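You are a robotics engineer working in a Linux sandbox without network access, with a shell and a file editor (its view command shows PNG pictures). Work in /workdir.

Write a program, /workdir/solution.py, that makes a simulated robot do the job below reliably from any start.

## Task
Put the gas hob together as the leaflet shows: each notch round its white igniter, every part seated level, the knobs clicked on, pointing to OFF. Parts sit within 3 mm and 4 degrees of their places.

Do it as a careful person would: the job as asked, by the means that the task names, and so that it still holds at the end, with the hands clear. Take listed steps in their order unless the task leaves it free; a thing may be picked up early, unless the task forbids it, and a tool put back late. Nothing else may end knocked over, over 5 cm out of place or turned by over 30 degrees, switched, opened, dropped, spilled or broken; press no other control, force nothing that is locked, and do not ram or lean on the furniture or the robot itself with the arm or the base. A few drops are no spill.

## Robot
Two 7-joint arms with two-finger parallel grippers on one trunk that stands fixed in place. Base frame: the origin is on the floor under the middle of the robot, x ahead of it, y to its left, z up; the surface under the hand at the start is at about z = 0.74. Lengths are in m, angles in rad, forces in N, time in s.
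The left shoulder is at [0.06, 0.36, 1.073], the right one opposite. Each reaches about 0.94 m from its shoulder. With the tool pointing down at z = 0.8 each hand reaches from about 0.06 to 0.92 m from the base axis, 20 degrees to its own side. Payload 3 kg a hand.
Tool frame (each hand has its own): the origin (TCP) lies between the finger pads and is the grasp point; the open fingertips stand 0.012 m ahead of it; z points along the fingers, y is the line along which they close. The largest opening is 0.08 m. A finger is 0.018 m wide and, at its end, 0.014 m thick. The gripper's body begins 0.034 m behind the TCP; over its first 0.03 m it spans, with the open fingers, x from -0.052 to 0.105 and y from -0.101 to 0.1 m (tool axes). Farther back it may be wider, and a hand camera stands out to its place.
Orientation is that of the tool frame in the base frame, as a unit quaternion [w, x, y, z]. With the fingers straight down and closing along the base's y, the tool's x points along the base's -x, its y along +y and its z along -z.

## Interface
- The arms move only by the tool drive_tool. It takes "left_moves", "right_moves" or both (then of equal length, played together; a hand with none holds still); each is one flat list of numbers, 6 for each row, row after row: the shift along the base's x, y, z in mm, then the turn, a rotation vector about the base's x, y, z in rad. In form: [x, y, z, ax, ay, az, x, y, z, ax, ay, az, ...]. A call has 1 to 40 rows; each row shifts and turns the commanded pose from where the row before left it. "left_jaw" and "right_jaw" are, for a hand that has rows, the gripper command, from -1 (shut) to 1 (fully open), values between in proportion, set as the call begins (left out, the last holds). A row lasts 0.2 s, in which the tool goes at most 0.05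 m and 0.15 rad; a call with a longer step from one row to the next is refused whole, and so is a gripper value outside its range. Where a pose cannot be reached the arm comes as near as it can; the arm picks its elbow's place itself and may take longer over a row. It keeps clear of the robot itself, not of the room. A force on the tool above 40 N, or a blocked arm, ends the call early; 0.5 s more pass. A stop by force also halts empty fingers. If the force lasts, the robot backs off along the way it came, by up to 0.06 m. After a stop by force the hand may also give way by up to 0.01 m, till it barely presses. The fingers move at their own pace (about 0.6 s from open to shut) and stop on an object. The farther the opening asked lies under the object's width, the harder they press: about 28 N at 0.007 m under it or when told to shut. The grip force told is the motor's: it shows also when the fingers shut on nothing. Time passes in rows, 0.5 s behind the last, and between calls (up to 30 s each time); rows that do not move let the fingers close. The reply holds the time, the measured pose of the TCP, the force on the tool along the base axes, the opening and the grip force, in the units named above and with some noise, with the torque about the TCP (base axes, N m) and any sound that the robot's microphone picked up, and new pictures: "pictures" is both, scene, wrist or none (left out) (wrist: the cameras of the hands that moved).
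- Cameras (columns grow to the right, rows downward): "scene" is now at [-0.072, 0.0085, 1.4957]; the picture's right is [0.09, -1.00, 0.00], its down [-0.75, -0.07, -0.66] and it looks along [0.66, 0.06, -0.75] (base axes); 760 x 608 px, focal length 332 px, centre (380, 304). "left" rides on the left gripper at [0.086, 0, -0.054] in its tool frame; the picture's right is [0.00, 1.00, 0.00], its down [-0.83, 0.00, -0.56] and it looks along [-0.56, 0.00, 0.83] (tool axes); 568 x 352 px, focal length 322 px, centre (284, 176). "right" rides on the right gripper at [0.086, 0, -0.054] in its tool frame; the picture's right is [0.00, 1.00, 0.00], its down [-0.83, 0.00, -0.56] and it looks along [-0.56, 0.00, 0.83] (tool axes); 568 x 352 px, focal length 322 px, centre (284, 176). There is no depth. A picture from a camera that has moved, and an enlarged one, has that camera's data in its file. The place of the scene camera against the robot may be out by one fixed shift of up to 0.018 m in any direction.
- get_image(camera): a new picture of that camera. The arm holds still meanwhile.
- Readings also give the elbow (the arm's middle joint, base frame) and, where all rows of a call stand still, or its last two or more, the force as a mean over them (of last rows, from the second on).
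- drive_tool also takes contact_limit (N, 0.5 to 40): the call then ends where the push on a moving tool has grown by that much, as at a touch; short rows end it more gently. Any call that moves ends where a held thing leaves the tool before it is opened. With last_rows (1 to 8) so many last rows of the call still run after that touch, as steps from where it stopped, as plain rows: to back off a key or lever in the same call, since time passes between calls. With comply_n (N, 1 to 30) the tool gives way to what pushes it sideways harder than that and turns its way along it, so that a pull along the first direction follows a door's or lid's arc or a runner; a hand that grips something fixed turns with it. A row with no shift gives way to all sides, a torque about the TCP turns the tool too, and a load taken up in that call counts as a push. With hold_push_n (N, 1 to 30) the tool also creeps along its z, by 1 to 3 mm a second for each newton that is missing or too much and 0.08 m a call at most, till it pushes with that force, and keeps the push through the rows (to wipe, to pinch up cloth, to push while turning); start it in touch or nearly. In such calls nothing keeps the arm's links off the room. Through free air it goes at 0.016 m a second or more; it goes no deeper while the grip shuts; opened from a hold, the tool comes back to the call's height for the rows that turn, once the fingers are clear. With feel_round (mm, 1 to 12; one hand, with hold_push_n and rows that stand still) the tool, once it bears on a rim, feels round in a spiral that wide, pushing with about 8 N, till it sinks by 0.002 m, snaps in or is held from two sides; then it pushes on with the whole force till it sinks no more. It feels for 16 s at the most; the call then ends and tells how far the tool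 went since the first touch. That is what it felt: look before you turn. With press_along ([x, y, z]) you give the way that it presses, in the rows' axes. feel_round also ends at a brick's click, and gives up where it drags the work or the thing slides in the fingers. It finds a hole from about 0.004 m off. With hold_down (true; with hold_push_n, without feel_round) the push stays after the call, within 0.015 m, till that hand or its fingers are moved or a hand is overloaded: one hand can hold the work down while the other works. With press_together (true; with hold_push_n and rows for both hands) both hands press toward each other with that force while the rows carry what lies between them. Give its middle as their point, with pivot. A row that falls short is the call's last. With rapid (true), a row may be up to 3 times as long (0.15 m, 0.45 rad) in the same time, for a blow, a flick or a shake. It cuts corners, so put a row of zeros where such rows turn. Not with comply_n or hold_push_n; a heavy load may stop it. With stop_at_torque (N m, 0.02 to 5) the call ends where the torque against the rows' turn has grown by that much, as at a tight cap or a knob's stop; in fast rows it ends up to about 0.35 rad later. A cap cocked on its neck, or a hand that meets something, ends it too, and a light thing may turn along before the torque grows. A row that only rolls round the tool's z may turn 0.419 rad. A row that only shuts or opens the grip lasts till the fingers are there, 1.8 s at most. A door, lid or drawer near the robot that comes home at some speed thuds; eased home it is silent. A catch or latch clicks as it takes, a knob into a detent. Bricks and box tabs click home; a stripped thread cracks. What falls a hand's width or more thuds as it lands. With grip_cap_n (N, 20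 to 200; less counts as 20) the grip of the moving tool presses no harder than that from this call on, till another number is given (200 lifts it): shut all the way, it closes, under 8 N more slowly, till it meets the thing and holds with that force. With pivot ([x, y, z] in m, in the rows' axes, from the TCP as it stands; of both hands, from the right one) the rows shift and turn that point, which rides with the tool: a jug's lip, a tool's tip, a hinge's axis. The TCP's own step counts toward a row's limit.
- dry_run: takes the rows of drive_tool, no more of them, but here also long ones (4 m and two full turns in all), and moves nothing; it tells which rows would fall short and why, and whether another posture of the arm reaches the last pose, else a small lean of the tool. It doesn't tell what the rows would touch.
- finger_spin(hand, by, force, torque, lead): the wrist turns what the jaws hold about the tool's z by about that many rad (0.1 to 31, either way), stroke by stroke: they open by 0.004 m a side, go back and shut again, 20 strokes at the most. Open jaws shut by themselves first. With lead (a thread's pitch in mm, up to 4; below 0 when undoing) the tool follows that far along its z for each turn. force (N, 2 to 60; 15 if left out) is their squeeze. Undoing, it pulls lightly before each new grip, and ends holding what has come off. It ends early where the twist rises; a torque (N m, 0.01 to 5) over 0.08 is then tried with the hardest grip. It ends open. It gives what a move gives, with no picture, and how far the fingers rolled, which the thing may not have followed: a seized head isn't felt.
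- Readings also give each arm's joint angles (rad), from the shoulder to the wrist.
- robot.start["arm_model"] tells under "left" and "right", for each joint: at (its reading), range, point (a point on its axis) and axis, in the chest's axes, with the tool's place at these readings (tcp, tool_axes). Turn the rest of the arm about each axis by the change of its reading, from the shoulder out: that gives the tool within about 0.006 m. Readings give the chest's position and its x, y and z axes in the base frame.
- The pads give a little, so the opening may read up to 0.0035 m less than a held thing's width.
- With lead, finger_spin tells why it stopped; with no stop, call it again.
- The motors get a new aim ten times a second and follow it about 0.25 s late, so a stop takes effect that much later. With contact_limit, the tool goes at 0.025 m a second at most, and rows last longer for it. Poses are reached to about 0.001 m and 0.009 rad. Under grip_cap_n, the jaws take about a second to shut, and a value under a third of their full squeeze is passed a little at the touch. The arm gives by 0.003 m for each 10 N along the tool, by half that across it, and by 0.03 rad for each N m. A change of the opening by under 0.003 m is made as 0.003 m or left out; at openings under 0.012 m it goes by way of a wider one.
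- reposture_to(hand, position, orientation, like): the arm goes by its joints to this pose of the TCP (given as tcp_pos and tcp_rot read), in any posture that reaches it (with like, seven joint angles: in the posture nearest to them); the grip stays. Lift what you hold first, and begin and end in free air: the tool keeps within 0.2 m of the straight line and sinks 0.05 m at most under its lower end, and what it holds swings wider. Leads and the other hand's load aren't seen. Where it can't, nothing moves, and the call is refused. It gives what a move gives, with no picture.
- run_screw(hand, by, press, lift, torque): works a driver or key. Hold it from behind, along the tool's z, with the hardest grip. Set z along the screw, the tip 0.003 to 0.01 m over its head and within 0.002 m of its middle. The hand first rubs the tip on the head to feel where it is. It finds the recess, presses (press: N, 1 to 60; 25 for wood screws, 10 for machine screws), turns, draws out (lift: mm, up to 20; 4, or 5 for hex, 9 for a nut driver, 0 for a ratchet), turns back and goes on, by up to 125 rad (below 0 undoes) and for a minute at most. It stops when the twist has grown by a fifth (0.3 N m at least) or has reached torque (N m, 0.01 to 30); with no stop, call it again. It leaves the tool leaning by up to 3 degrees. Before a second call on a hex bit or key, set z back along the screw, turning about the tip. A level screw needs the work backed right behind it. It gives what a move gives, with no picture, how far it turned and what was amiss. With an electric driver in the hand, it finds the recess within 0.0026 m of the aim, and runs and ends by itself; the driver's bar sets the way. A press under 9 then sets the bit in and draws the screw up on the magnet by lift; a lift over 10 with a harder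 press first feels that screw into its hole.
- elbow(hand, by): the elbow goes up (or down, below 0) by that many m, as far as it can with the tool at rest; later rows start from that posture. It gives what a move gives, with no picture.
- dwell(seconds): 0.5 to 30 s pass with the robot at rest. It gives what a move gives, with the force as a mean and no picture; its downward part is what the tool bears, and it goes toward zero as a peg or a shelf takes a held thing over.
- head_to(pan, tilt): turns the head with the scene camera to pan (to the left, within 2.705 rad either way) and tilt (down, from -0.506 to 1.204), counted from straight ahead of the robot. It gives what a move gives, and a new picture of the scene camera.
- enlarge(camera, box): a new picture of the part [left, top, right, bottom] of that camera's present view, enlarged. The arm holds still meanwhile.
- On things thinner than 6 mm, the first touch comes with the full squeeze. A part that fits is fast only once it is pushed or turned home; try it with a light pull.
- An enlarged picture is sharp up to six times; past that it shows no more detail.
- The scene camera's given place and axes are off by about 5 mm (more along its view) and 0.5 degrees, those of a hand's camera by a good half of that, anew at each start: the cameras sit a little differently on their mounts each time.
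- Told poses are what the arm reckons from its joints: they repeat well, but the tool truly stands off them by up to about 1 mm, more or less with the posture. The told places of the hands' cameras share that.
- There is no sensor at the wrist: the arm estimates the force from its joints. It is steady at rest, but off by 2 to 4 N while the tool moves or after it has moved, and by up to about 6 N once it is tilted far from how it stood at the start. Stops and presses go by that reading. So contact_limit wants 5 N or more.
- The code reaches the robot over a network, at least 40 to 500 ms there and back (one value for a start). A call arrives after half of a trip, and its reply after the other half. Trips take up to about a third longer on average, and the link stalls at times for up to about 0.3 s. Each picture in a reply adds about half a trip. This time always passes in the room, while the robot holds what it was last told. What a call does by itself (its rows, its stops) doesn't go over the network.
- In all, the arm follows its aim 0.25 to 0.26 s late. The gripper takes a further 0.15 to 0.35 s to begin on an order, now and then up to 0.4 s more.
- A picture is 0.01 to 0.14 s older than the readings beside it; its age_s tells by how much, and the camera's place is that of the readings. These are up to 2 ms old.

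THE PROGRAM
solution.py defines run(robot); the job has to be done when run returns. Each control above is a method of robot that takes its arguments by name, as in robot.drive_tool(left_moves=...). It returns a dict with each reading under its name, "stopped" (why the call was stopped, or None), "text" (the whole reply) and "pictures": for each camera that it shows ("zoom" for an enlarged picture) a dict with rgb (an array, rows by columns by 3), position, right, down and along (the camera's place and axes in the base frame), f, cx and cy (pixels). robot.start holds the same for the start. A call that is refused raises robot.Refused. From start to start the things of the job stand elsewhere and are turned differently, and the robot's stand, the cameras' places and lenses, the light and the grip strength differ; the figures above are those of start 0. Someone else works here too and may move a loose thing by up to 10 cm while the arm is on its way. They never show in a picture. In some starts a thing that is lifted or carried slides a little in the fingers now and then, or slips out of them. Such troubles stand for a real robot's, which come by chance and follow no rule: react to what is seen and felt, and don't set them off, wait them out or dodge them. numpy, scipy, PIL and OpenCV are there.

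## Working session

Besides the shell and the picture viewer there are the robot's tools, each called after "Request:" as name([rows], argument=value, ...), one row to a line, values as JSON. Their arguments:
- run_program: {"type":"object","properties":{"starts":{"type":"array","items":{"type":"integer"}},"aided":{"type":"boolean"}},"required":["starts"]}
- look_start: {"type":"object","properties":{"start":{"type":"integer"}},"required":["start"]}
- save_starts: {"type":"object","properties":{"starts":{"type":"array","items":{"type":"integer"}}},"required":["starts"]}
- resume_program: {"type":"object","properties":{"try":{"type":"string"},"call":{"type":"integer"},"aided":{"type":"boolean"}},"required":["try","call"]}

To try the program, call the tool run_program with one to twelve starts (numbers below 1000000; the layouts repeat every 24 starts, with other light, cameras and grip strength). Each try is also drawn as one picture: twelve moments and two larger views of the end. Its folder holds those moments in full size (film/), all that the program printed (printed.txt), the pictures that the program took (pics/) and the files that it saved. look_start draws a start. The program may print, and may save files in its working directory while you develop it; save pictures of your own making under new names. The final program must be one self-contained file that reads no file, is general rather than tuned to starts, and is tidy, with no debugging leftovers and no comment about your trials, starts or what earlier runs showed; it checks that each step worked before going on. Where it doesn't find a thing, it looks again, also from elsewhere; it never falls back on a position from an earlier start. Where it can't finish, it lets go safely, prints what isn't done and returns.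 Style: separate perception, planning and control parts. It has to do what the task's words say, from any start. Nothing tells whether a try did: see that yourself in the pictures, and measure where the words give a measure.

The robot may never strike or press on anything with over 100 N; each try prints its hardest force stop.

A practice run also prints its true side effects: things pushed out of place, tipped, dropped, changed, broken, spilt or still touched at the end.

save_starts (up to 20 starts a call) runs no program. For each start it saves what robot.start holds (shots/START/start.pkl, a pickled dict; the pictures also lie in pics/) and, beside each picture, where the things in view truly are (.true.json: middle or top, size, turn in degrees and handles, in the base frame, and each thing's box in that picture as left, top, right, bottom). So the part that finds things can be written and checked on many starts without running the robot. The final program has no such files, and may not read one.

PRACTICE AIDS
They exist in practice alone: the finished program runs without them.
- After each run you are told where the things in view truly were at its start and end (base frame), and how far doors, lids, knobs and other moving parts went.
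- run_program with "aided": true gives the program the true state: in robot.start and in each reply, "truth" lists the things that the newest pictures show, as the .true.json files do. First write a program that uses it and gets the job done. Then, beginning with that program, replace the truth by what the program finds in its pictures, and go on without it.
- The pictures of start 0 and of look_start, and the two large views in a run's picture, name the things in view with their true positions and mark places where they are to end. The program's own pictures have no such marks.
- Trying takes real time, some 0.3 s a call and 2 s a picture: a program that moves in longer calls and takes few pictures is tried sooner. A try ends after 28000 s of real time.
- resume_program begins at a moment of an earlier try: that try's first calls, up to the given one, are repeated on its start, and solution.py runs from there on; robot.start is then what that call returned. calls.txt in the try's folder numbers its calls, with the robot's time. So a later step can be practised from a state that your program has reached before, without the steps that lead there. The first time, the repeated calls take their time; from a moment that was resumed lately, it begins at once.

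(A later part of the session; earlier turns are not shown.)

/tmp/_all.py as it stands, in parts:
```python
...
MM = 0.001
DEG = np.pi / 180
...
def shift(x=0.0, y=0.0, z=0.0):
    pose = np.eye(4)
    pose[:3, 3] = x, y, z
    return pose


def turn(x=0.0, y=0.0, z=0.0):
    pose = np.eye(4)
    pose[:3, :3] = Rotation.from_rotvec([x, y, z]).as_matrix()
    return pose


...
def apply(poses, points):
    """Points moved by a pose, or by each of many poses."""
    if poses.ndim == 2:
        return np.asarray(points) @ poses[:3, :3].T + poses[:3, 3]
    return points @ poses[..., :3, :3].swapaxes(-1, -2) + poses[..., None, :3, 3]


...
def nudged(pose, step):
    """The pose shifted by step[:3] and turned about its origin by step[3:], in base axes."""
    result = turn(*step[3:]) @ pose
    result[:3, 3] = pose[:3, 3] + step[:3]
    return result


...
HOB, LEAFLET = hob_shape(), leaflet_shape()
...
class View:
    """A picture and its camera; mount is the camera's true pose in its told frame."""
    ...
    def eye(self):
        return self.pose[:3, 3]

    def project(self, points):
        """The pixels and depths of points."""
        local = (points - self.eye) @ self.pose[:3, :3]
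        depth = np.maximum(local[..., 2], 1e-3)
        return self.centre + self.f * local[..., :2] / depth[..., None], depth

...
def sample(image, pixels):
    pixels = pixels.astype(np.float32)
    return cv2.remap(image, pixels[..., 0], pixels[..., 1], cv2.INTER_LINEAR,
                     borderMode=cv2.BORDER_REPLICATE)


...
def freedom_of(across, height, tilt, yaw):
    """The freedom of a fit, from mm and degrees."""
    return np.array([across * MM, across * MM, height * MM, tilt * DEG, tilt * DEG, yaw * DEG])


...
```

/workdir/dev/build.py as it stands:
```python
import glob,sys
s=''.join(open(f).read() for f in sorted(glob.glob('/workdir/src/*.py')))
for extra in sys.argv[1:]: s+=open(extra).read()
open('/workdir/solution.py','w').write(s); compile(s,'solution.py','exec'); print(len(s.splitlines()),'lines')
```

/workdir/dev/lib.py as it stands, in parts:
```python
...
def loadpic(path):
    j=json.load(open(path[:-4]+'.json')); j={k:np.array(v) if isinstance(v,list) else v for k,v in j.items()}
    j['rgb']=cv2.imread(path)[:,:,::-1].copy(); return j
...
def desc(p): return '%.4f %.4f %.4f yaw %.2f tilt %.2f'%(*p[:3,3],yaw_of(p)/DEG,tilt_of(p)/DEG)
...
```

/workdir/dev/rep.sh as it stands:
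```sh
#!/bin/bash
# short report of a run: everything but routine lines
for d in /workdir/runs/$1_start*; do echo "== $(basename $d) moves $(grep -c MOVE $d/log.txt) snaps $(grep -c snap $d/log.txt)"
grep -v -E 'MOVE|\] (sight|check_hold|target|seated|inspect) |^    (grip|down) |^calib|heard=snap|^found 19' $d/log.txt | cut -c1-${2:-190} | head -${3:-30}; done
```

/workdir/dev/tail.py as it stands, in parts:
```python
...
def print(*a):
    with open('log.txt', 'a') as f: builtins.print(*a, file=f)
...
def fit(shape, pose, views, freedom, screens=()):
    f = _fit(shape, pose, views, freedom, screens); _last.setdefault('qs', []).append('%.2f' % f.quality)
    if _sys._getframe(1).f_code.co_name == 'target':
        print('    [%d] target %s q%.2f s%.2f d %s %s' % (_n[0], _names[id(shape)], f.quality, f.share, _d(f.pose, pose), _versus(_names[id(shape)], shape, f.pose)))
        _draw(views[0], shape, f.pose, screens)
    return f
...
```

```bash
cd /workdir; dev/rep.sh 018; grep -n -B8 -A6 "out of reach" runs/018_start1/log.txt | cut -c1-170 | head -70; ls runs/018_start1 | head -20; ls runs/018_start1/film
```

```text
== 018_start0 moves 21 snaps 3
small burner cap: the grip on the small burner cap is wrong; looking again.
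small burner cap: the right hand didn't arrive (out of reach); looking again.
SEARCH small burner cap missing []
The hob is put together.
END cpu 55
== 018_start1 moves 30 snaps 3
small burner crown: the small burner crown isn't where it was; looking again.
    [83] find_fallen q0.60 (0.60) s1.00 d -1.8 2.0 0.1 -0.4 -0.3 -27.9 | f-t -0.0 -0.4 0.2 t0 z[0.74, 0.76]
    [83] find_fallen q0.59 (0.59) s1.00 d 7.2 -1.0 0.1 -0.4 -0.2 -27.9 | f-t -0.1 -0.4 0.2 t0 z[0.74, 0.76]
    [83] find_fallen q0.57 (0.57) s1.00 d -1.8 -6.8 -0.0 0.1 0.1 -27.6 | f-t -0.0 -0.3 0.1 t0 z[0.74, 0.76]
    [83] find_fallen q0.59 (0.59) s1.00 d 7.2 8.0 0.1 -0.4 -0.1 -27.9 | f-t -0.1 -0.4 0.2 t0 z[0.74, 0.76]
    [83] find_fallen q0.31 (0.31) s0.99 d -0.8 6.0 -1.7 -8.3 -0.9 -32.3 | f-t 1.2 -4.0 -1.7 t0 z[0.74, 0.76]
    [83] find_fallen q0.59 (0.59) s0.99 d 7.2 -10.0 0.0 -0.4 -0.0 -27.9 | f-t -0.1 -0.4 0.2 t0 z[0.74, 0.76]
    [83] find_fallen q0.58 (0.58) s1.00 d -10.8 2.0 0.1 -0.3 -0.2 -27.9 | f-t -0.0 -0.4 0.2 t0 z[0.74, 0.76]
    [83] find_fallen q0.39 (0.39) s0.99 d 13.4 0.9 -0.5 -4.4 5.5 -29.3 | f-t -1.7 -1.0 -0.5 t0 z[0.74, 0.76]
    [83] find_fallen q0.62 (0.62) s1.00 d 0.0 0.0 -0.0 0.0 -0.0 -0.0 | f-t -0.0 -0.4 0.2 t0 z[0.74, 0.76]
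TRACE small burner crown 609.8 -479.5 740.0 y-28.0 t0.1 -> 661.0 -442.5 740.2 y-27.9 t0.5
left bezel: the right hand didn't arrive (out of reach); looking again.
    [257] find_fallen q0.59 (0.59) s0.90 d -1.7 1.8 0.5 -0.2 -6.5 -0.0 | f-t 0.6 -0.4 -0.2 t10 z[0.778, 0.797]
    [257] find_fallen q0.57 (0.57) s0.83 d -1.8 -10.2 -7.9 -4.6 21.2 0.1 | f-t 0.5 -0.4 -0.3 t10 z[0.778, 0.797]
    [257] find_fallen q0.58 (0.58) s0.85 d 7.3 4.8 3.7 7.7 -5.9 0.3 | f-t 0.7 -0.4 -0.2 t10 z[0.778, 0.797]
    [257] find_fallen q0.29 (0.29) s0.84 d 2.6 -8.1 -2.7 4.0 -8.6 0.0 | f-t 64.6 -117.7 19.8 t10 z[0.778, 0.797]
    [257] find_fallen q0.58 (0.58) s0.88 d -1.6 10.7 3.5 7.4 -5.8 0.3 | f-t 0.8 -0.5 -0.4 t10 z[0.778, 0.797]
    [257] find_fallen q0.57 (0.57) s0.82 d 7.2 -4.2 3.7 7.5 -5.8 0.0 | f-t 0.7 -0.4 -0.2 t10 z[0.778, 0.797]
    [257] find_fallen q0.22 (0.22) s0.97 d 5.0 2.8 -3.7 -23.9 -10.1 0.1 | f-t 56.5 -107.8 15.8 t10 z[0.778, 0.797]
    [257] find_fallen q0.55 (0.55) s0.78 d -10.5 7.6 3.3 7.1 -5.8 -0.0 | f-t 1.0 -0.5 -0.6 t10 z[0.778, 0.797]
    [257] find_fallen q0.08 (0.08) s0.87 d 10.4 -5.1 5.1 0.3 4.4 0.1 | f-t 28.3 87.9 1.2 t10 z[0.778, 0.797]
    [257] find_fallen q0.11 (0.11) s0.90 d 8.7 -5.8 6.6 7.9 2.4 0.0 | f-t 26.3 16.7 2.7 t10 z[0.778, 0.797]
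    [257] find_fallen q0.58 (0.58) s0.91 d 0.0 -0.0 -0.0 -0.0 0.1 0.0 | f-t 0.7 -0.4 -0.2 t10 z[0.778, 0.797]
TRACE knob bezel 453.8 106.4 786.6 y-0.2 t0.3 -> 454.1 107.1 783.8 y0.4 t10.0
left bezel: the right hand didn't arrive (out of reach); looking again.
    [282] find_fallen q0.63 (0.63) s0.83 d -0.2 1.0 -3.6 -6.2 -12.0 -0.1 | f-t 1.1 -0.5 0.3 t16 z[0.78, 0.801]
    [282] find_fallen q0.43 (0.43) s0.87 d 6.4 -2.1 -5.8 2.4 -2.5 -0.0 | f-t -1.3 -0.6 3.2 t16 z[0.78, 0.801]
    [282] find_fallen q0.29 (0.29) s0.85 d 6.0 -5.1 -2.7 0.9 -6.8 0.0 | f-t 38.2 -111.2 17.7 t16 z[0.78, 0.801]
    [282] find_fallen q0.62 (0.62) s0.84 d -0.2 -8.0 -4.7 2.6 -12.0 0.4 | f-t 1.1 -0.5 0.2 t16 z[0.78, 0.801]
    [282] find_fallen q0.19 (0.19) s0.79 d -2.6 8.2 -4.9 -7.0 7.5 0.0 | f-t -9.2 -0.0 -0.0 t16 z[0.78, 0.801]
== 018_start4 moves 23 snaps 3
    [103] drive_tool row 19 (left hand): the held thing left the tool heard=None open 0.0 57.6
brass flame ring: the left hand didn't arrive (stopped in row 19 (left hand): the held thing left the tool; the commanded pose is now the measured one); looking again.
    [113] find_fallen q0.67 (0.67) s0.92 d 0.2 -0.2 -1.0 1.1 -2.7 0.0 | f-t -0.3 0.4 -0.3 t14 z[0.736, 0.785]
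    [113] find_fallen q0.27 (0.27) s0.91 d 5.7 3.7 1.1 2.0 0.5 -0.0 | f-t -0.4 -2.7 -1.7 t14 z[0.736, 0.785]
    [113] find_fallen q0.27 (0.27) s0.89 d -4.7 6.6 3.6 -0.9 3.4 0.0 | f-t -1.3 -2.4 0.8 t14 z[0.736, 0.785]
    [113] find_fallen q0.66 (0.66) s0.92 d -11.8 -0.2 -5.8 5.3 2.4 0.0 | f-t -0.3 0.4 -0.2 t14 z[0.736, 0.785]
    [113] find_fallen q0.19 (0.19) s0.86 d 4.3 3.7 -7.6 -0.2 0.1 0.0 | f-t -4.9 -12.4 -9.8 t14 z[0.736, 0.785]
    [113] find_fallen q0.19 (0.19) s0.88 d 4.8 -1.9 -2.1 6.0 1.0 -0.0 | f-t -10.2 -8.0 -3.1 t14 z[0.736, 0.785]
    [113] find_fallen q0.66 (0.66) s0.92 d 6.1 -9.2 -0.2 5.3 2.5 0.1 | f-t -0.3 0.4 -0.2 t14 z[0.736, 0.785]
    [113] find_fallen q0.27 (0.27) s0.85 d 2.2 -6.2 -8.2 -1.4 2.1 -0.0 | f-t 11.4 5.9 -11.0 t14 z[0.736, 0.785]
    [113] find_fallen q0.67 (0.67) s0.92 d 0.0 0.0 0.0 0.0 -0.0 0.0 | f-t -0.3 0.4 -0.2 t14 z[0.736, 0.785]
TRACE brass flame ring 696.0 487.8 810.6 y73.9 t0.4 -> 710.1 498.6 753.0 y0.1 t13.9
    [237] drive_tool row 20 (left hand): the held thing left the tool heard=None open 0.0 65.8
left bezel: the left hand didn't arrive (stopped in row 20 (left hand): the held thing left the tool; the commanded pose is now the measured one); looking again.
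    [247] find_fallen q0.65 (0.65) s0.92 d -0.9 1.3 0.2 0.5 -0.3 -0.0 | f-t -0.7 0.1 0.6 t0 z[0.78, 0.788]
    [247] find_fallen q0.29 (0.29) s0.84 d 4.5 -3.0 -3.3 4.5 -6.1 -0.0 | f-t 73.0 -28.2 23.6 t0 z[0.78, 0.788]
    [247] find_fallen q0.64 (0.64) s0.92 d 8.1 -4.7 0.2 0.5 -0.2 0.0 | f-t -0.8 0.1 0.7 t0 z[0.78, 0.788]
    [247] find_fallen q0.63 (0.63) s0.88 d 8.1 4.3 0.2 0.8 0.2 0.0 | f-t -0.7 0.0 0.6 t0 z[0.78, 0.788]
    [247] find_fallen q0.64 (0.64) s0.88 d -0.9 -7.7 0.2 0.5 0.2 0.0 | f-t -0.7 0.1 0.6 t0 z[0.78, 0.788]
    [247] find_fallen q0.16 (0.16) s0.91 d -0.4 -0.2 4.6 1.9 -0.7 0.0 | f-t 68.5 -16.0 30.7 t0 z[0.78, 0.788]
    [247] find_fallen q0.19 (0.19) s0.91 d 0.3 -4.5 4.1 4.0 -4.3 0.2 | f-t 59.3 -26.5 29.7 t0 z[0.78, 0.788]
    [247] find_fallen q0.27 (0.27) s0.80 d -4.8 -2.9 -3.5 5.0 -9.2 -0.0 | f-t 72.8 -28.2 23.7 t0 z[0.78, 0.788]
    [247] find_fallen q0.07 (0.07) s0.88 d 8.6 -2.7 6.2 4.5 6.9 0.1 | f-t 32.6 110.5 6.6 t0 z[0.78, 0.788]
    [247] find_fallen q0.64 (0.64) s0.92 d 0.0 0.0 -0.0 0.0 0.0 -0.0 | f-t -0.7 0.1 0.6 t0 z[0.78, 0.788]
TRACE knob bezel 450.2 158.8 814.1 y19.1 t0.2 -> 445.3 117.1 780.6 y-0.0 t0.5
    [256] drive_tool row 11 (left hand): the held thing left the tool heard=None open 4.0 65.8
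left bezel: the left hand didn't arrive (stopped in row 11 (left hand): the held thing left the tool; the commanded pose is now the measured one); looking again.
    [266] find_fallen q0.58 (0.58) s0.94 d 0.3 -0.7 0.1 -0.8 -0.6 0.0 | f-t -0.9 -0.1 0.2 t10 z[0.779, 0.797]
    [266] find_fallen q0.58 (0.58) s0.93 d 9.2 2.3 3.9 -8.2 -4.1 0.0 | f-t -1.0 -0.1 0.3 t10 z[0.779, 0.797]
    [266] find_fallen q0.58 (0.58) s0.87 d -2.7 11.2 -0.9 -0.9 4.4 0.0 | f-t -0.9 -0.2 0.2 t10 z[0.779, 0.797]
== 018_start9 moves 20 snaps 3
    [212] drive_tool row 4 (right hand): the held thing left the tool heard=None open 50.5 0.0
left bezel: the right hand didn't arrive (stopped in row 4 (right hand): the held thing left the tool; the commanded pose is now the measured one); looking again.
    [222] find_fallen q0.50 (0.50) s0.90 d 0.1 -1.3 -0.5 -1.3 0.4 0.0 | f-t -0.0 -0.0 -0.2 t0 z[0.74, 0.748]
    [222] find_fallen q0.48 (0.48) s0.81 d 5.5 3.2 -8.8 1.9 -0.7 0.0 | f-t 0.3 0.3 -0.5 t0 z[0.74, 0.748]
    [222] find_fallen q0.50 (0.50) s0.90 d 9.0 -7.3 -0.4 -1.2 0.6 -0.0 | f-t -0.1 -0.0 -0.1 t0 z[0.74, 0.748]
    [222] find_fallen q0.46 (0.46) s0.59 d 5.3 -6.1 -9.2 1.1 0.7 0.0 | f-t 0.2 -0.0 -1.0 t0 z[0.74, 0.748]
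    [222] find_fallen q0.17 (0.17) s0.78 d 4.9 3.5 -8.9 -0.8 9.9 -0.3 | f-t 67.5 6.2 12.3 t0 z[0.74, 0.748]
    [222] find_fallen q0.50 (0.50) s0.90 d 0.1 7.6 -0.5 -1.6 0.6 -0.0 | f-t -0.0 -0.1 -0.2 t0 z[0.74, 0.748]
    [222] find_fallen q0.50 (0.50) s0.89 d 0.0 -10.3 -0.5 -1.2 0.7 -0.0 | f-t -0.0 -0.1 -0.2 t0 z[0.74, 0.748]
    [222] find_fallen q0.50 (0.50) s0.89 d 9.0 1.6 -0.5 -1.0 0.6 -0.0 | f-t -0.1 -0.1 -0.2 t0 z[0.74, 0.748]
    [222] find_fallen q0.50 (0.50) s0.90 d 0.0 0.1 -0.0 0.2 -0.2 0.0 | f-t 0.0 -0.1 -0.2 t0 z[0.74, 0.748]
TRACE knob bezel 431.9 -520.8 786.1 y0.1 t0.2 -> 431.0 -520.1 739.8 y-0.0 t1.4
The hob is put together.
END cpu 56
80-    grip 53.2 miss 0.1 -0.2 0.1 0.2 -0.0 0.0
81-    [226] check_hold q0.50 (0.50 0.50) s0.50 d 0.9 0.2 -0.1 -0.0 0.0 0.0 | f-t 2.9 -0.1 -0.3 t0 z[0.826, 0.838]
82-    [226] target small burner crown q0.61 s0.80 d 1.0 0.1 -0.4 -0.0 0.0 0.0 | f-t 1.0 -0.0 -0.3 t0 z[0.782, 0.802]
83-    down 0.1 0.0 0.3 0.1 -0.1 0.0
84-    [234] seated q0.71 (0.71 0.73) s0.72 d -0.7 -0.1 -0.0 0.0 -0.2 -0.0 | f-t 1.3 -0.1 -0.3 t0 z[0.796, 0.808]
85-[234] t=444 MOVE right knob bezel g0 at 410.3 -494.1 740.0 y0.0 t0.1 cost 0.0 lean 0 head 0 -> left bezel
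86-    [236] sight q0.62 (0.62 0.63) s0.83 d 1.3 -1.1 -0.7 -0.0 0.0 -0.0 | f-t -0.3 -0.3 -0.6 t0 z[0.74, 0.748]
87-    grip 45.1 miss 0.7 0.2 0.3 -0.0 0.0 0.2
88:left bezel: the right hand didn't arrive (out of reach); looking again.
89-    [257] find_fallen q0.59 (0.59) s0.90 d -1.7 1.8 0.5 -0.2 -6.5 -0.0 | f-t 0.6 -0.4 -0.2 t10 z[0.778, 0.797]
90-    [257] find_fallen q0.57 (0.57) s0.83 d -1.8 -10.2 -7.9 -4.6 21.2 0.1 | f-t 0.5 -0.4 -0.3 t10 z[0.778, 0.797]
91-    [257] find_fallen q0.58 (0.58) s0.85 d 7.3 4.8 3.7 7.7 -5.9 0.3 | f-t 0.7 -0.4 -0.2 t10 z[0.778, 0.797]
92-    [257] find_fallen q0.29 (0.29) s0.84 d 2.6 -8.1 -2.7 4.0 -8.6 0.0 | f-t 64.6 -117.7 19.8 t10 z[0.778, 0.797]
93-    [257] find_fallen q0.58 (0.58) s0.88 d -1.6 10.7 3.5 7.4 -5.8 0.3 | f-t 0.8 -0.5 -0.4 t10 z[0.778, 0.797]
94-    [257] find_fallen q0.57 (0.57) s0.82 d 7.2 -4.2 3.7 7.5 -5.8 0.0 | f-t 0.7 -0.4 -0.2 t10 z[0.778, 0.797]
--
96-    [257] find_fallen q0.55 (0.55) s0.78 d -10.5 7.6 3.3 7.1 -5.8 -0.0 | f-t 1.0 -0.5 -0.6 t10 z[0.778, 0.797]
97-    [257] find_fallen q0.08 (0.08) s0.87 d 10.4 -5.1 5.1 0.3 4.4 0.1 | f-t 28.3 87.9 1.2 t10 z[0.778, 0.797]
98-    [257] find_fallen q0.11 (0.11) s0.90 d 8.7 -5.8 6.6 7.9 2.4 0.0 | f-t 26.3 16.7 2.7 t10 z[0.778, 0.797]
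99-    [257] find_fallen q0.58 (0.58) s0.91 d 0.0 -0.0 -0.0 -0.0 0.1 0.0 | f-t 0.7 -0.4 -0.2 t10 z[0.778, 0.797]
100-TRACE knob bezel 453.8 106.4 786.6 y-0.2 t0.3 -> 454.1 107.1 783.8 y0.4 t10.0
101-[257] t=493 MOVE right knob bezel g0 at 411.0 -303.5 740.1 y-0.0 t0.0 cost 0.0 lean 0 head 30 -> left bezel
102-    [261] sight q0.62 (0.62 0.61) s0.83 d 0.8 -1.1 -0.3 0.0 0.0 0.0 | f-t -0.2 -0.6 -0.2 t0 z[0.74, 0.748]
103-    grip 44.4 miss 0.2 -0.0 -0.3 -0.2 -0.1 -0.1
104:left bezel: the right hand didn't arrive (out of reach); looking again.
105-    [282] find_fallen q0.63 (0.63) s0.83 d -0.2 1.0 -3.6 -6.2 -12.0 -0.1 | f-t 1.1 -0.5 0.3 t16 z[0.78, 0.801]
106-    [282] find_fallen q0.43 (0.43) s0.87 d 6.4 -2.1 -5.8 2.4 -2.5 -0.0 | f-t -1.3 -0.6 3.2 t16 z[0.78, 0.801]
107-    [282] find_fallen q0.29 (0.29) s0.85 d 6.0 -5.1 -2.7 0.9 -6.8 0.0 | f-t 38.2 -111.2 17.7 t16 z[0.78, 0.801]
108-    [282] find_fallen q0.62 (0.62) s0.84 d -0.2 -8.0 -4.7 2.6 -12.0 0.4 | f-t 1.1 -0.5 0.2 t16 z[0.78, 0.801]
109-    [282] find_fallen q0.19 (0.19) s0.79 d -2.6 8.2 -4.9 -7.0 7.5 0.0 | f-t -9.2 -0.0 -0.0 t16 z[0.78, 0.801]
110-    [282] find_fallen q0.31 (0.31) s0.83 d -2.2 -11.3 -3.5 -0.4 -9.4 -0.0 | f-t 39.1 -111.0 16.9 t16 z[0.78, 0.801]
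--
112-    [282] find_fallen q0.25 (0.25) s0.91 d -2.6 -0.7 0.3 4.5 8.5 0.0 | f-t -12.8 -1.4 16.1 t0 z[0.78, 0.788]
113-    [282] find_fallen q0.07 (0.07) s0.85 d 2.0 -0.4 5.6 -11.3 2.3 0.0 | f-t -7.2 100.4 -0.4 t16 z[0.78, 0.801]
114-    [282] find_fallen q0.10 (0.10) s0.68 d 5.4 -5.7 2.8 13.8 2.3 0.1 | f-t -4.0 23.3 -3.1 t16 z[0.78, 0.801]
115-    [282] find_fallen q0.63 (0.63) s0.84 d 0.0 0.0 -0.0 0.0 -0.1 -0.0 | f-t 1.1 -0.5 0.3 t16 z[0.78, 0.801]
116-TRACE knob bezel 472.2 102.7 800.9 y-21.5 t0.4 -> 480.0 99.7 786.4 y-0.7 t16.1
117-[282] t=547 MOVE right knob bezel g0 at 411.0 -377.5 740.1 y0.0 t0.1 cost 0.0 lean 0 head -0 -> left bezel
118-    [286] sight q0.66 (0.66 0.66) s0.83 d 1.3 -1.2 -0.2 -0.0 -0.0 -0.0 | f-t 0.3 -0.7 -0.1 t0 z[0.74, 0.748]
119-    grip 44.8 miss 0.3 0.4 -0.9 -0.0 -0.1 -0.1
120:left bezel: the right hand didn't arrive (out of reach); looking again.
121-    [307] find_fallen q0.51 (0.51) s0.90 d 5.0 -0.2 -4.5 -2.0 -4.1 0.0 | f-t 1.0 0.4 0.3 t16 z[0.787, 0.809]
122-    [307] find_fallen q0.30 (0.30) s0.85 d 5.6 -5.2 -2.1 0.8 -7.9 -0.0 | f-t 37.7 -111.4 16.3 t0 z[0.788, 0.796]
123-    [307] find_fallen q0.25 (0.25) s0.91 d 0.1 -0.2 1.2 2.9 1.3 0.0 | f-t -11.5 -1.8 14.0 t0 z[0.788, 0.796]
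124-    [307] find_fallen q0.32 (0.32) s0.83 d -2.9 -11.4 -2.9 -2.1 -11.1 -0.1 | f-t 38.3 -111.5 15.7 t0 z[0.788, 0.796]
125-    [307] find_fallen q0.19 (0.19) s0.98 d -0.9 -4.2 -2.6 -10.2 -18.7 0.0 | f-t 30.1 -99.3 12.8 t0 z[0.788, 0.796]
126-    [307] find_fallen q0.47 (0.47) s0.94 d -1.2 8.8 -5.6 -1.2 -8.5 0.0 | f-t 1.0 0.4 0.2 t16 z[0.787, 0.809]
--
152-    [337] find_fallen q0.54 (0.54) s0.93 d -3.9 -7.7 -1.0 0.9 0.7 0.0 | f-t 1.3 0.6 -0.9 t0 z[0.74, 0.748]
153-    [337] find_fallen q0.06 (0.06) s0.85 d -0.6 1.0 3.8 -7.4 10.6 -0.0 | f-t 0.7 -68.5 3.8 t0 z[0.78, 0.788]
154-    [337] find_fallen q0.11 (0.11) s0.79 d 7.7 -6.6 7.1 10.7 1.0 0.1 | f-t 27.2 19.7 7.2 t0 z[0.78, 0.788]
155-    [337] find_fallen q0.56 (0.56) s0.94 d -0.0 0.0 -0.0 -0.0 -0.0 -0.0 | f-t 1.3 0.6 -0.8 t0 z[0.74, 0.748]
156-TRACE knob bezel 455.2 107.3 794.5 y0.3 t17.0 -> 384.3 128.6 739.2 y0.0 t1.0
157-[337] t=655 MOVE right knob bezel g0 at 454.1 107.1 783.8 y0.4 t10.0 cost 0.0 lean 0 head 31 -> middle bezel
158-    [341] sight q0.62 (0.25 0.62) s0.65 d -0.3 -3.9 -5.3 -6.9 5.0 -0.1 | f-t 2.7 0.1 -1.5 t0 z[0.78, 0.788]
159-    grip 44.4 miss -0.0 -0.2 0.2 -0.1 0.2 -0.1
160:middle bezel: the right hand didn't arrive (out of reach); looking again.
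161-    [361] find_fallen q0.61 (0.61) s0.85 d -0.5 0.4 -0.3 0.7 -1.0 -0.0 | f-t 0.4 -0.2 -0.1 t0 z[0.78, 0.788]
162-    [361] find_fallen q0.56 (0.56) s0.84 d 4.5 0.2 -8.3 0.4 -0.2 0.0 | f-t 1.4 0.5 -0.7 t0 z[0.74, 0.748]
163-    [361] find_fallen q0.55 (0.55) s0.88 d -4.5 -2.7 -8.2 0.9 0.0 0.0 | f-t 1.4 0.6 -0.6 t0 z[0.74, 0.748]
164-    [361] find_fallen q0.28 (0.28) s0.85 d 3.7 -7.2 -2.7 5.2 -8.3 0.0 | f-t 66.8 -115.9 23.8 t0 z[0.78, 0.788]
165-    [361] find_fallen q0.60 (0.60) s0.91 d 8.4 -5.5 -0.2 0.5 -0.3 0.0 | f-t 0.3 -0.2 -0.0 t0 z[0.78, 0.788]
166-    [361] find_fallen q0.60 (0.60) s0.83 d 8.4 3.5 -0.2 0.9 -0.6 0.0 | f-t 0.3 -0.2 -0.0 t0 z[0.78, 0.788]
--
168-    [361] find_fallen q0.60 (0.60) s0.85 d -3.4 -8.5 -4.8 -2.4 8.1 -0.3 | f-t 0.5 -0.2 -0.2 t0 z[0.78, 0.788]
169-    [361] find_fallen q0.06 (0.06) s0.85 d 0.0 1.0 3.4 -5.5 11.0 0.0 | f-t 1.4 -68.7 3.4 t0 z[0.78, 0.788]
170-    [361] find_fallen q0.11 (0.11) s0.90 d 8.5 -6.5 6.4 8.2 1.3 -0.1 | f-t 28.0 17.9 6.5 t0 z[0.78, 0.788]
171-    [361] find_fallen q0.62 (0.62) s0.90 d 0.0 0.0 0.1 -0.0 0.5 -0.0 | f-t 0.4 -0.2 -0.1 t0 z[0.78, 0.788]
172-TRACE knob bezel 452.9 105.4 778.4 y0.2 t0.0 -> 451.5 104.8 779.9 y-0.0 t0.8
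173-[361] t=709 MOVE right knob bezel g0 at 451.5 104.8 779.9 y-0.0 t0.8 cost 0.1 lean 0 head 75 -> middle bezel
calls.txt
dbg_038.jpg
dbg_046.jpg
dbg_055.jpg
dbg_058.jpg
dbg_063.jpg
dbg_072.jpg
dbg_074.jpg
dbg_083.jpg
dbg_085.jpg
dbg_093.jpg
dbg_102.jpg
dbg_105.jpg
dbg_113.jpg
dbg_122.jpg
dbg_130.jpg
dbg_139.jpg
dbg_141.jpg
dbg_149.jpg
dbg_158.jpg
00_0s.png
01_29s.png
02_102s.png
03_154s.png
04_255s.png
05_356s.png
06_537s.png
07_680s.png
08_797s.png
09_862s.png
10_1067s.png
11_1227s.png
```

```bash
cd /workdir; sed -n 236,250p runs/018_start1/calls.txt | cut -c1-260; ls runs/018_start1/pics | sed -n 1,200p | grep -E '^2[3-5]' | head -20; python3 - <<'E'
import pickle
s=pickle.load(open('shots/1/start.pkl','rb'))
print(s['chest position'], s['right_joint angles'], s['left_joint angles'])
for k,v in s['arm_model']['right'].items(): print(k, v)
E
```

```text
236 449.7 s get_image
237 451.2 s drive_tool
238 452.3 s drive_tool
239 453.4 s drive_tool
240 454.5 s drive_tool
241 456.6 s drive_tool
242 458.9 s drive_tool
243 465.2 s drive_tool
244 466.5 s drive_tool
245 467.8 s drive_tool
246 473.8 s drive_tool
247 475.5 s drive_tool
248 476.8 s drive_tool
249 477.7 s drive_tool
250 479.6 s drive_tool
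231_right.json
231_right.png
240_right.json
240_right.png
249_right.json
249_right.png
252_right.json
252_right.png
[-0.0, -0.0001, 1.0731] [0.031, -0.291, 0.016, 2.429, 0.005, 1.005, 0.044] [0.335, 0.253, 0.094, 1.803, -0.028, 1.087, 0.438]
at [0.03072, -0.29164, 0.01588, 2.42932, 0.00471, 1.00566, 0.04398]
range [[-2.86234, 2.86234], [-1.72788, 1.72788], [-2.86234, 2.86234], [0.10472, 3.03687], [-2.86234, 2.86234], [-0.57596, 3.12414], [-3.64774, 2.07694]]
point [[0.06, -0.36, 0.0], [0.06, -0.36, 0.0], [-0.0308, -0.3628, 0.3027], [0.0481, -0.3591, 0.3264], [0.416, -0.3428, 0.1897], [0.416, -0.3428, 0.1897], [0.5037, -0.339, 0.0826]]
axis [[0.0, 0.0, 1.0], [-0.0307, 0.9995, 0.0], [-0.2873, -0.0088, 0.9578], [-0.0459, 0.9989, -0.0046], [0.8428, 0.0363, -0.5371], [-0.0434, 0.9991, -0.0006], [-0.0019, -0.0007, -1.0]]
slides [False, False, False, False, False, False, False]
tcp [0.5035, -0.3391, -0.0174]
tool_axes [[-1.0, 0.0005, 0.0019], [0.0005, 1.0, -0.0007], [-0.0019, -0.0007, -1.0]]
```

```bash
cd /workdir; cat > /tmp/exp.py <<'E'

def run(robot):
    s = robot.start
    for k in s:
        if k.startswith(('left_', 'right_')): print(k, s[k])
    print(s.get('text', '')[:900])
    r = robot.dry_run(right_moves=[0, 40, 0, 0, 0, 0] * 5)
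    print(r['text'][:1200])
E
python3 dev/build.py /tmp/exp.py
```

```text
1722 lines
```

Request:
resume_program(try="018_start1", call=243)

```text
start 1: the program ran to its end; ended at 466 s after 1 calls; force stops 0; side effects: hob bezel2 is still touched; picture: runs/019_start1/film.png
truly, at the start (base frame, m): wok burner base middle [0.629, -0.222, 0.752], turned -55.0 degrees; brass flame ring middle [0.867, 0.641, 0.748], turned -105.0 degrees; black ring cap middle [0.633, 0.692, 0.745], turned -103.0 degrees; brass inner crown middle [0.457, -0.173, 0.749], turned -61.0 degrees; wok burner cap middle [0.445, -0.237, 0.746], turned -81.0 degrees; large burner crown middle [0.64, -0.365, 0.75], turned -128.0 degrees; large burner cap middle [0.767, -0.422, 0.746], turned -79.0 degrees; small burner crown middle [0.61, -0.48, 0.75], turned -129.0 degrees; small burner cap middle [0.89, -0.397, 0.746], turned -111.0 degrees; knob bezel middle [0.412, -0.304, 0.744], turned -81.0 degrees; knob bezel middle [0.412, -0.378, 0.744], turned -98.0 degrees; knob bezel middle [0.412, -0.495, 0.744], turned -88.0 degrees; large pan support middle [0.5, 0.457, 0.768], turned -80.0 degrees; small pan support middle [0.827, 0.461, 0.768], turned -90.0 degrees; small pan support middle [0.901, -0.235, 0.768], turned -99.0 degrees; coffee pot ring middle [0.472, 0.665, 0.746], turned -79.0 degrees
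truly, at the end (base frame, m): wok burner base middle [0.705, 0.201, 0.794], turned -90.0 degrees; brass flame ring middle [0.705, 0.201, 0.802], turned 12.0 degrees; black ring cap middle [0.706, 0.2, 0.809], turned -108.0 degrees; small burner crown middle [0.524, -0.015, 0.792], turned -90.0 degrees; small burner cap middle [0.524, -0.015, 0.802], turned -130.0 degrees; knob bezel middle [0.412, -0.304, 0.744], turned -81.0 degrees; knob bezel middle [0.412, -0.378, 0.744], turned -98.0 degrees; knob bezel middle [0.456, 0.106, 0.818], turned -88.0 degrees; large pan support middle [0.5, 0.457, 0.768], turned -80.0 degrees; small pan support middle [0.827, 0.461, 0.768], turned -90.0 degrees; small pan support middle [0.901, -0.235, 0.768], turned -99.0 degrees; coffee pot ring middle [0.472, 0.665, 0.746], turned -79.0 degrees; control knob middle [0.511, -0.243, 0.751], turned -92.0 degrees; control knob middle [0.493, -0.417, 0.751], turned -149.0 degrees; gas hob middle [0.62, 0.1, 0.771], turned -90.0 degrees
left_tcp_pos [0.4497, 0.5997, 1.1506]
left_tcp_rot [0.001, 0.003, 1.0, 0.0]
left_force [-1.1, 0.4, -0.2]
left_wrist_torque [0.03, -0.11, -0.14]
left_opening 0.0508
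left_finger_force 0.0
left_joint angles [-0.052, -0.358, -0.438, 2.206, -0.157, 1.264, -0.424]
left_elbow [0.0169, 0.3931, 1.3949]
right_tcp_pos [0.4568, 0.105, 0.8272]
right_tcp_rot [0.002, 0.001, 1.0, -0.001]
right_force [-3.1, -2.2, 1.1]
right_wrist_torque [0.14, -0.37, 0.01]
right_opening 0.0451
right_finger_force 26.2
right_joint angles [2.859, -1.714, -1.567, 1.874, -1.709, 1.618, 1.59]
right_elbow [0.3831, -0.3679, 1.028]
clock: 465.2
left_tcp_pos: [0.4497, 0.5997, 1.1506]
left_tcp_rot: [0.001, 0.003, 1.0, 0.0]
left_force: [-1.1, 0.4, -0.2]
left_wrist_torque: [0.03, -0.11, -0.14]
left_opening: 0.0508
left_finger_force: 0.0
left_joint angles: [-0.052, -0.358, -0.438, 2.206, -0.157, 1.264, -0.424]
left_elbow: [0.0169, 0.3931, 1.3949]
right_tcp_pos: [0.4568, 0.105, 0.8272]
right_tcp_rot: [0.002, 0.001, 1.0, -0.001]
right_force: [-3.1, -2.2, 1.1]
right_wrist_torque: [0.14, -0.37, 0.01]
right_opening: 0.0451
right_finger_force: 26.2
right_joint angles: [2.859, -1.714, -1.567, 1.874, -1.709, 1.618, 1.59]
right_elbow: [0.3831, -0.3679, 1.028]
right hand out of reach, approached as far as the arm can: row 27 (row 27: joint 1, 2 at its end (1 is at the shoulder); short by 0.017 m and 0.0 rad)
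right joints allow a turn about the tool's z of: [0.349, -5.236]
chest position: [-0.0, -0.0001, 1.0731]
chest axes: [[1.0,
right hand would fall short: row 1, 2, 3, 4, 5 (row 1: joint 1, 2 at its end (1 is at the shoulder); short by 0.04 m and 0.0 rad; another posture of the arm reaches the last pose)
```

```bash
cd /workdir; grep -v find_fallen runs/018_start0/log.txt | grep -B4 -A12 "grip on the small" | cut -c1-170; grep -v find_fallen runs/018_start4/log.txt | grep -B14 -A16 "catches" | cut -c1-170
```

```text
    down 0.5 0.2 -0.2 -0.0 0.1 -0.2
    [213] seated q0.79 (0.79 0.79) s0.69 d -0.4 0.2 -0.2 0.0 0.1 0.0 | f-t -0.5 0.2 -0.2 t0 z[0.796, 0.808]
[213] t=422 MOVE right small burner cap g0 at 901.4 -399.0 740.2 y0.0 t0.1 cost 5.8 lean 38 head 180 -> small burner cap
    [215] sight q0.84 (0.84 0.83) s0.50 d -0.8 -0.8 0.2 -0.0 -0.0 -0.0 | f-t -0.5 0.2 0.4 t0 z[0.74, 0.752]
small burner cap: the grip on the small burner cap is wrong; looking again.
small burner cap: the right hand didn't arrive (out of reach); looking again.
SEARCH small burner cap missing []
[240] t=466 MOVE right small burner cap g0 at 829.8 -392.3 740.1 y0.0 t0.1 cost 2.7 lean 8 head 15 -> small burner cap
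    [242] sight q0.80 (0.80 0.80) s0.71 d -0.3 -0.5 -0.4 0.1 0.0 -0.0 | f-t 0.5 0.2 -0.2 t0 z[0.74, 0.752]
    grip 53.1 miss -0.1 0.5 0.4 -0.3 -0.4 -0.3
    [250] check_hold q0.53 (0.53 0.42) s0.65 d 0.4 0.1 0.5 0.0 -0.4 -0.0 | f-t 0.3 0.2 0.2 t1 z[0.826, 0.838]
    [250] target small burner crown q0.54 s0.71 d 0.6 -0.5 -0.5 0.0 0.0 -0.0 | f-t 0.2 0.5 -0.0 t0 z[0.782, 0.802]
    down -0.2 0.2 -0.1 -0.1 -0.0 0.2
    [259] seated q0.78 (0.78 0.80) s0.71 d -0.8 0.5 -0.3 0.0 0.1 0.0 | f-t 0.4 0.0 -0.3 t0 z[0.796, 0.808]
[259] t=505 MOVE right knob bezel g0 at 414.9 -304.4 740.5 y0.0 t0.0 cost 0.0 lean 0 head -0 -> left bezel
    [261] sight q0.64 (0.64 0.65) s0.83 d 0.1 -1.0 -0.6 0.0 0.1 0.0 | f-t -1.0 0.5 -0.2 t0 z[0.74, 0.748]
    grip 44.1 miss 0.0 0.1 0.5 0.1 -0.2 -0.1
    grip 43.8 miss 0.7 0.2 -0.4 0.5 -0.0 -0.2
    [316] check_hold q0.61 (0.61 0.62) s0.62 d -0.1 0.4 -0.1 0.1 -0.0 0.0 | f-t -0.2 0.7 -0.6 t0 z[0.816, 0.824]
    [316] target hob q0.58 s0.08 d -0.5 -0.4 -0.2 -0.0 0.1 0.0 
    down 0.0 0.6 -0.7 -0.3 -0.2 0.2
    [325] seated q0.59 (0.59 0.58) s0.81 d -0.2 0.6 -0.1 0.0 0.1 0.0 | f-t -0.2 -0.3 0.3 t0 z[0.78, 0.788]
[325] t=620 MOVE left control knob g0 at 488.2 -232.4 740.3 y8.6 t0.0 cost 0.1 lean 0 head -36 -> left knob
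    [329] sight q0.59 (0.59 0.60) s0.75 d 0.4 -1.4 -0.5 0.0 0.0 -0.3 
    grip 35.2 miss 0.1 0.3 0.2 -0.0 -0.1 -0.2
    [337] check_hold q0.61 (0.61 0.62) s0.55 d -0.3 -0.4 0.4 0.0 -0.0 -0.8 
    [337] target hob q0.47 s0.07 d -2.0 0.7 0.6 0.1 0.0 0.0 
    [344] check_hold q0.58 (0.58 0.58) s0.56 d -0.1 0.2 0.3 -0.0 -0.0 0.8 
    [344] target hob q0.47 s0.08 d -2.1 0.7 0.4 0.2 -0.0 0.0 
    [351] check_hold q0.58 (0.58 0.59) s0.56 d -0.1 0.4 0.2 -0.0 0.0 -0.5 
    [351] target hob q0.49 s0.07 d -2.2 0.9 1.0 0.0 0.1 0.0 
left knob: the control knob catches on its way down; looking again.
TRACE control knob 430.1 400.9 780.2 y0.3 t0.3 -> 429.9 401.0 780.7 y1.0 t0.4
[369] t=699 MOVE left control knob g0 at 429.9 401.0 780.7 y1.0 t0.4 cost 0.0 lean 0 head 1 -> left knob
    [371] sight q0.55 (0.55 0.58) s0.76 d -0.1 0.1 -0.5 -0.1 -0.2 -0.4 
    grip 36.0 miss 0.2 -0.8 0.5 -0.3 -0.1 -0.2
    [379] check_hold q0.63 (0.63 0.68) s0.59 d 1.0 0.2 0.8 0.0 -0.0 -0.9 
    [379] target hob q0.51 s0.05 d 0.3 -0.6 -0.1 0.0 -0.0 -0.0 
    [385] drive_tool row 8 (left hand): the force on the tool changed by as much as was asked heard=snap open 36.0 55.6
    down 0.4 0.2 0.3 0.3 0.4 0.1
    [389] seated q0.61 (0.61 0.61) s0.75 d -0.2 0.2 0.2 -0.0 -0.1 0.7 
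[389] t=734 MOVE right control knob g0 at 490.7 -292.2 740.2 y-9.2 t0.1 cost 0.3 lean 8 head 51 -> middle knob
    [393] sight q0.64 (0.64 0.65) s0.73 d 0.4 -0.3 -0.5 0.0 -0.2 -0.6 
    grip 35.8 miss 0.1 0.4 0.0 -0.1 0.1 0.1
    [398] check_hold q0.59 (0.59 0.62) s0.67 d 0.0 0.6 0.7 0.2 -0.1 1.0 
    [398] target hob q0.56 s0.06 d -0.5 -0.4 0.4 0.0 0.0 -0.0 
    [406] drive_tool row 17 (right hand): the force on the tool changed by as much as was asked heard=snap open 48.0 35.8
    down 0.9 0.7 0.2 0.6 -0.4 -0.5
```

```bash
cd /workdir; python3 - <<'E'
import cv2, numpy as np
a=cv2.imread('runs/018_start4/dbg_337.jpg'); b=cv2.imread('runs/018_start4/dbg_379.jpg')
cv2.imwrite('/tmp/m.png', np.vstack([a,b]))
E
```

```text
(no output)
```

View /tmp/m.png

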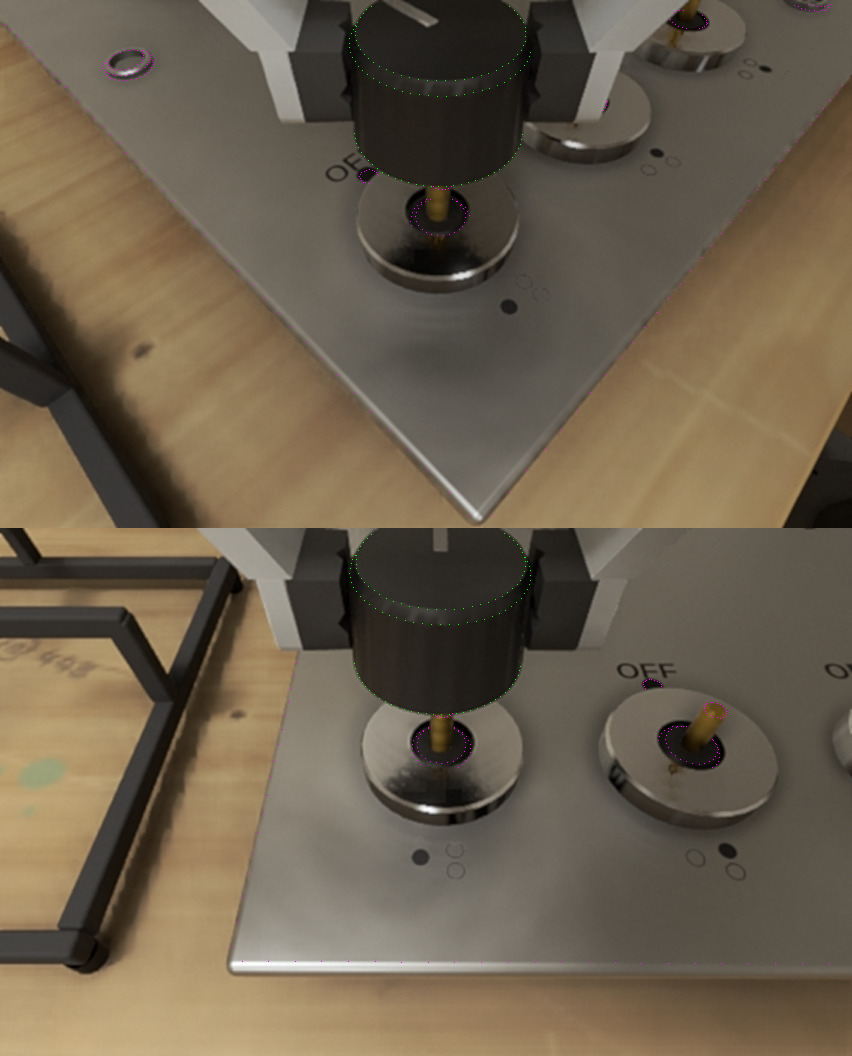

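```bash
cd /workdir; cat dev/lib.py | head -70; head -4 runs/018_start4/log.txt; ls runs/018_start4/pics | grep -E '^0[0-3].*png' | tr '\n' ' '
```

```text
import glob,json,os,pickle,time,sys
_src=''.join(open(f).read() for f in sorted(glob.glob('/workdir/src/*.py')))
open('/tmp/_all.py','w').write(_src)
exec(compile(_src,'/tmp/_all.py','exec'))
np.set_printoptions(precision=4,suppress=True,linewidth=200)
def loadpic(path):
    j=json.load(open(path[:-4]+'.json')); j={k:np.array(v) if isinstance(v,list) else v for k,v in j.items()}
    j['rgb']=cv2.imread(path)[:,:,::-1].copy(); return j
def mount0(h):
    c=pickle.load(open('/workdir/dev/cal0.pkl','rb'))[h]; return shift(*c[:3])@turn(*c[3:6])
def overlay(view,items,scale=1,screens=()):
    im=cv2.resize(view.rgb[:,:,::-1],None,fx=scale,fy=scale,interpolation=cv2.INTER_CUBIC)
    for shape,pose in items:
        P=apply(pose,shape.points); s=view.sees(P,[(shape,pose),*screens]); uv=(view.project(P[s])[0]+0.5)*scale-0.5
        for u,v in np.rint(uv).astype(int): im[max(v,0):v+1,max(u,0):u+1]=(0,255,0)
    return im
def desc(p): return '%.4f %.4f %.4f yaw %.2f tilt %.2f'%(*p[:3,3],yaw_of(p)/DEG,tilt_of(p)/DEG)
def refine(build,params,obs,freedom,width=0.5e-3,iters=4,fixed=()):
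    """obs: list of [view,pose]; jointly fits shape parameters (mm) and per-view poses"""
    names=[k for k in params if k not in fixed]; params=dict(params)
    for it in range(iters):
        S=build(**params); dP=[]
        for k in names:
            S2=build(**{**params,k:params[k]+1e-4})
            if S2.points.shape!=S.points.shape: S2=build(**{**params,k:params[k]-1e-4}); dP.append((S.points-S2.points)/1e-4)
            else: dP.append((S2.points-S.points)/1e-4)
        dP=np.array(dP); n=len(names); N=n+6*len(obs); pr=[]
        for v,p in obs:
            e=EdgeProbe(v,S,p,(),4*width); Jp=np.einsum('kij,ij->ik',dP[:,e.seen]@p[:3,:3].T,e.jacobian[:,:3]); e.jacobian=np.c_[Jp,e.jacobian]; pr.append(e)
        x=np.zeros(N); w=width*(0.3/1)**(it/(iters-1))
        for _ in range(10):
            prior=np.r_[np.full(n,1/3.0**2),np.tile(np.maximum(freedom,1e-7)**-2.0,len(obs))]; H=np.diag(prior); g=-prior*x
            for i,e in enumerate(pr):
                ix=np.r_[np.arange(n),n+6*i+np.arange(6)]
                m,miss,b=e.affinity(x[ix],w); m*=0.2/(m.sum(1,keepdims=True)+0.3)/b**2
                H[np.ix_(ix,ix)]+=e.jacobian.T@(e.jacobian*m.sum(1)[:,None]); g[ix]+=e.jacobian.T@(m*miss).sum(1)
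            x+=np.linalg.solve(H,g)
        for k,d in zip(names,x): params[k]+=d
        for i,o in enumerate(obs): o[1]=nudged(o[1],x[n+6*i:n+6*i+6])
    sd=np.sqrt(np.diag(np.linalg.inv(H)))[:n]
    print(' '.join('%s=%.2f(%.2f)'%(k,params[k],s) for k,s in zip(names,sd)))
    return params
def truth(s):
    out={}
    for f in glob.glob(f'/workdir/shots/{s%24}/**/*.true.json',recursive=True):
        for t in json.load(open(f))['things']: out[(t['name'],*t['centre'])]=t
    return list(out.values())
calib left 2.7 -0.7 -0.1 -0.2 0.0 -0.0 | 619.4 200.4 780.6 y-0.1 t0.0
calib right 0.3 2.3 0.4 -0.0 -0.2 -0.1 | 619.6 200.0 780.3 y-0.1 t0.0
found 19 []
[34] t=64 MOVE left wok burner base g0 at 623.4 -129.7 740.5 y31.9 t0.1 cost 0.1 lean 0 head 17 -> wok burner base
000_left.png 000_right.png 000_scene.png 004_scene.png 005_zoom.png 006_zoom.png 007_zoom.png 008_zoom.png 009_zoom.png 010_zoom.png 011_scene.png 014_left.png 016_left.png 019_left.png 030_right.png 034_right.png 036_right.png 
```

```bash
cd /workdir; cat > /tmp/o.py <<'E'
exec(open('dev/lib.py').read())
mount=nudged(np.eye(4),np.array([2.7,-0.7,-0.1,-0.2,0,0])*freedom_of(1,1,1,1))
hob=shift(.6194,.2004,.7806)@turn(z=-.1*DEG)
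ims=[]
for n in (16,19):
    v=View(loadpic(f'runs/018_start4/pics/0{n}_left.png'),mount)
    f=fit(HOB,hob,[v],freedom_of(1,1,.2,.2)); print(desc(f.pose),f.quality)
    xs=np.arange(-105,-220,-.25); ys=np.arange(230,-10,-.25)
    P=np.stack(np.meshgrid(xs,ys,0,indexing='ij'),-1)[:,:,0]*MM
    im=sample(v.rgb[:,:,::-1].copy(),v.project(apply(f.pose,P))[0])
    ims.append(im)
cv2.imwrite('/tmp/m.png',np.vstack(ims))
E
python3 /tmp/o.py
```

```text
0.6192 0.2004 0.7804 yaw -0.12 tilt 0.14 0.5083769796209188
0.6194 0.2004 0.7807 yaw -0.16 tilt 0.14 0.5857860695362926
```

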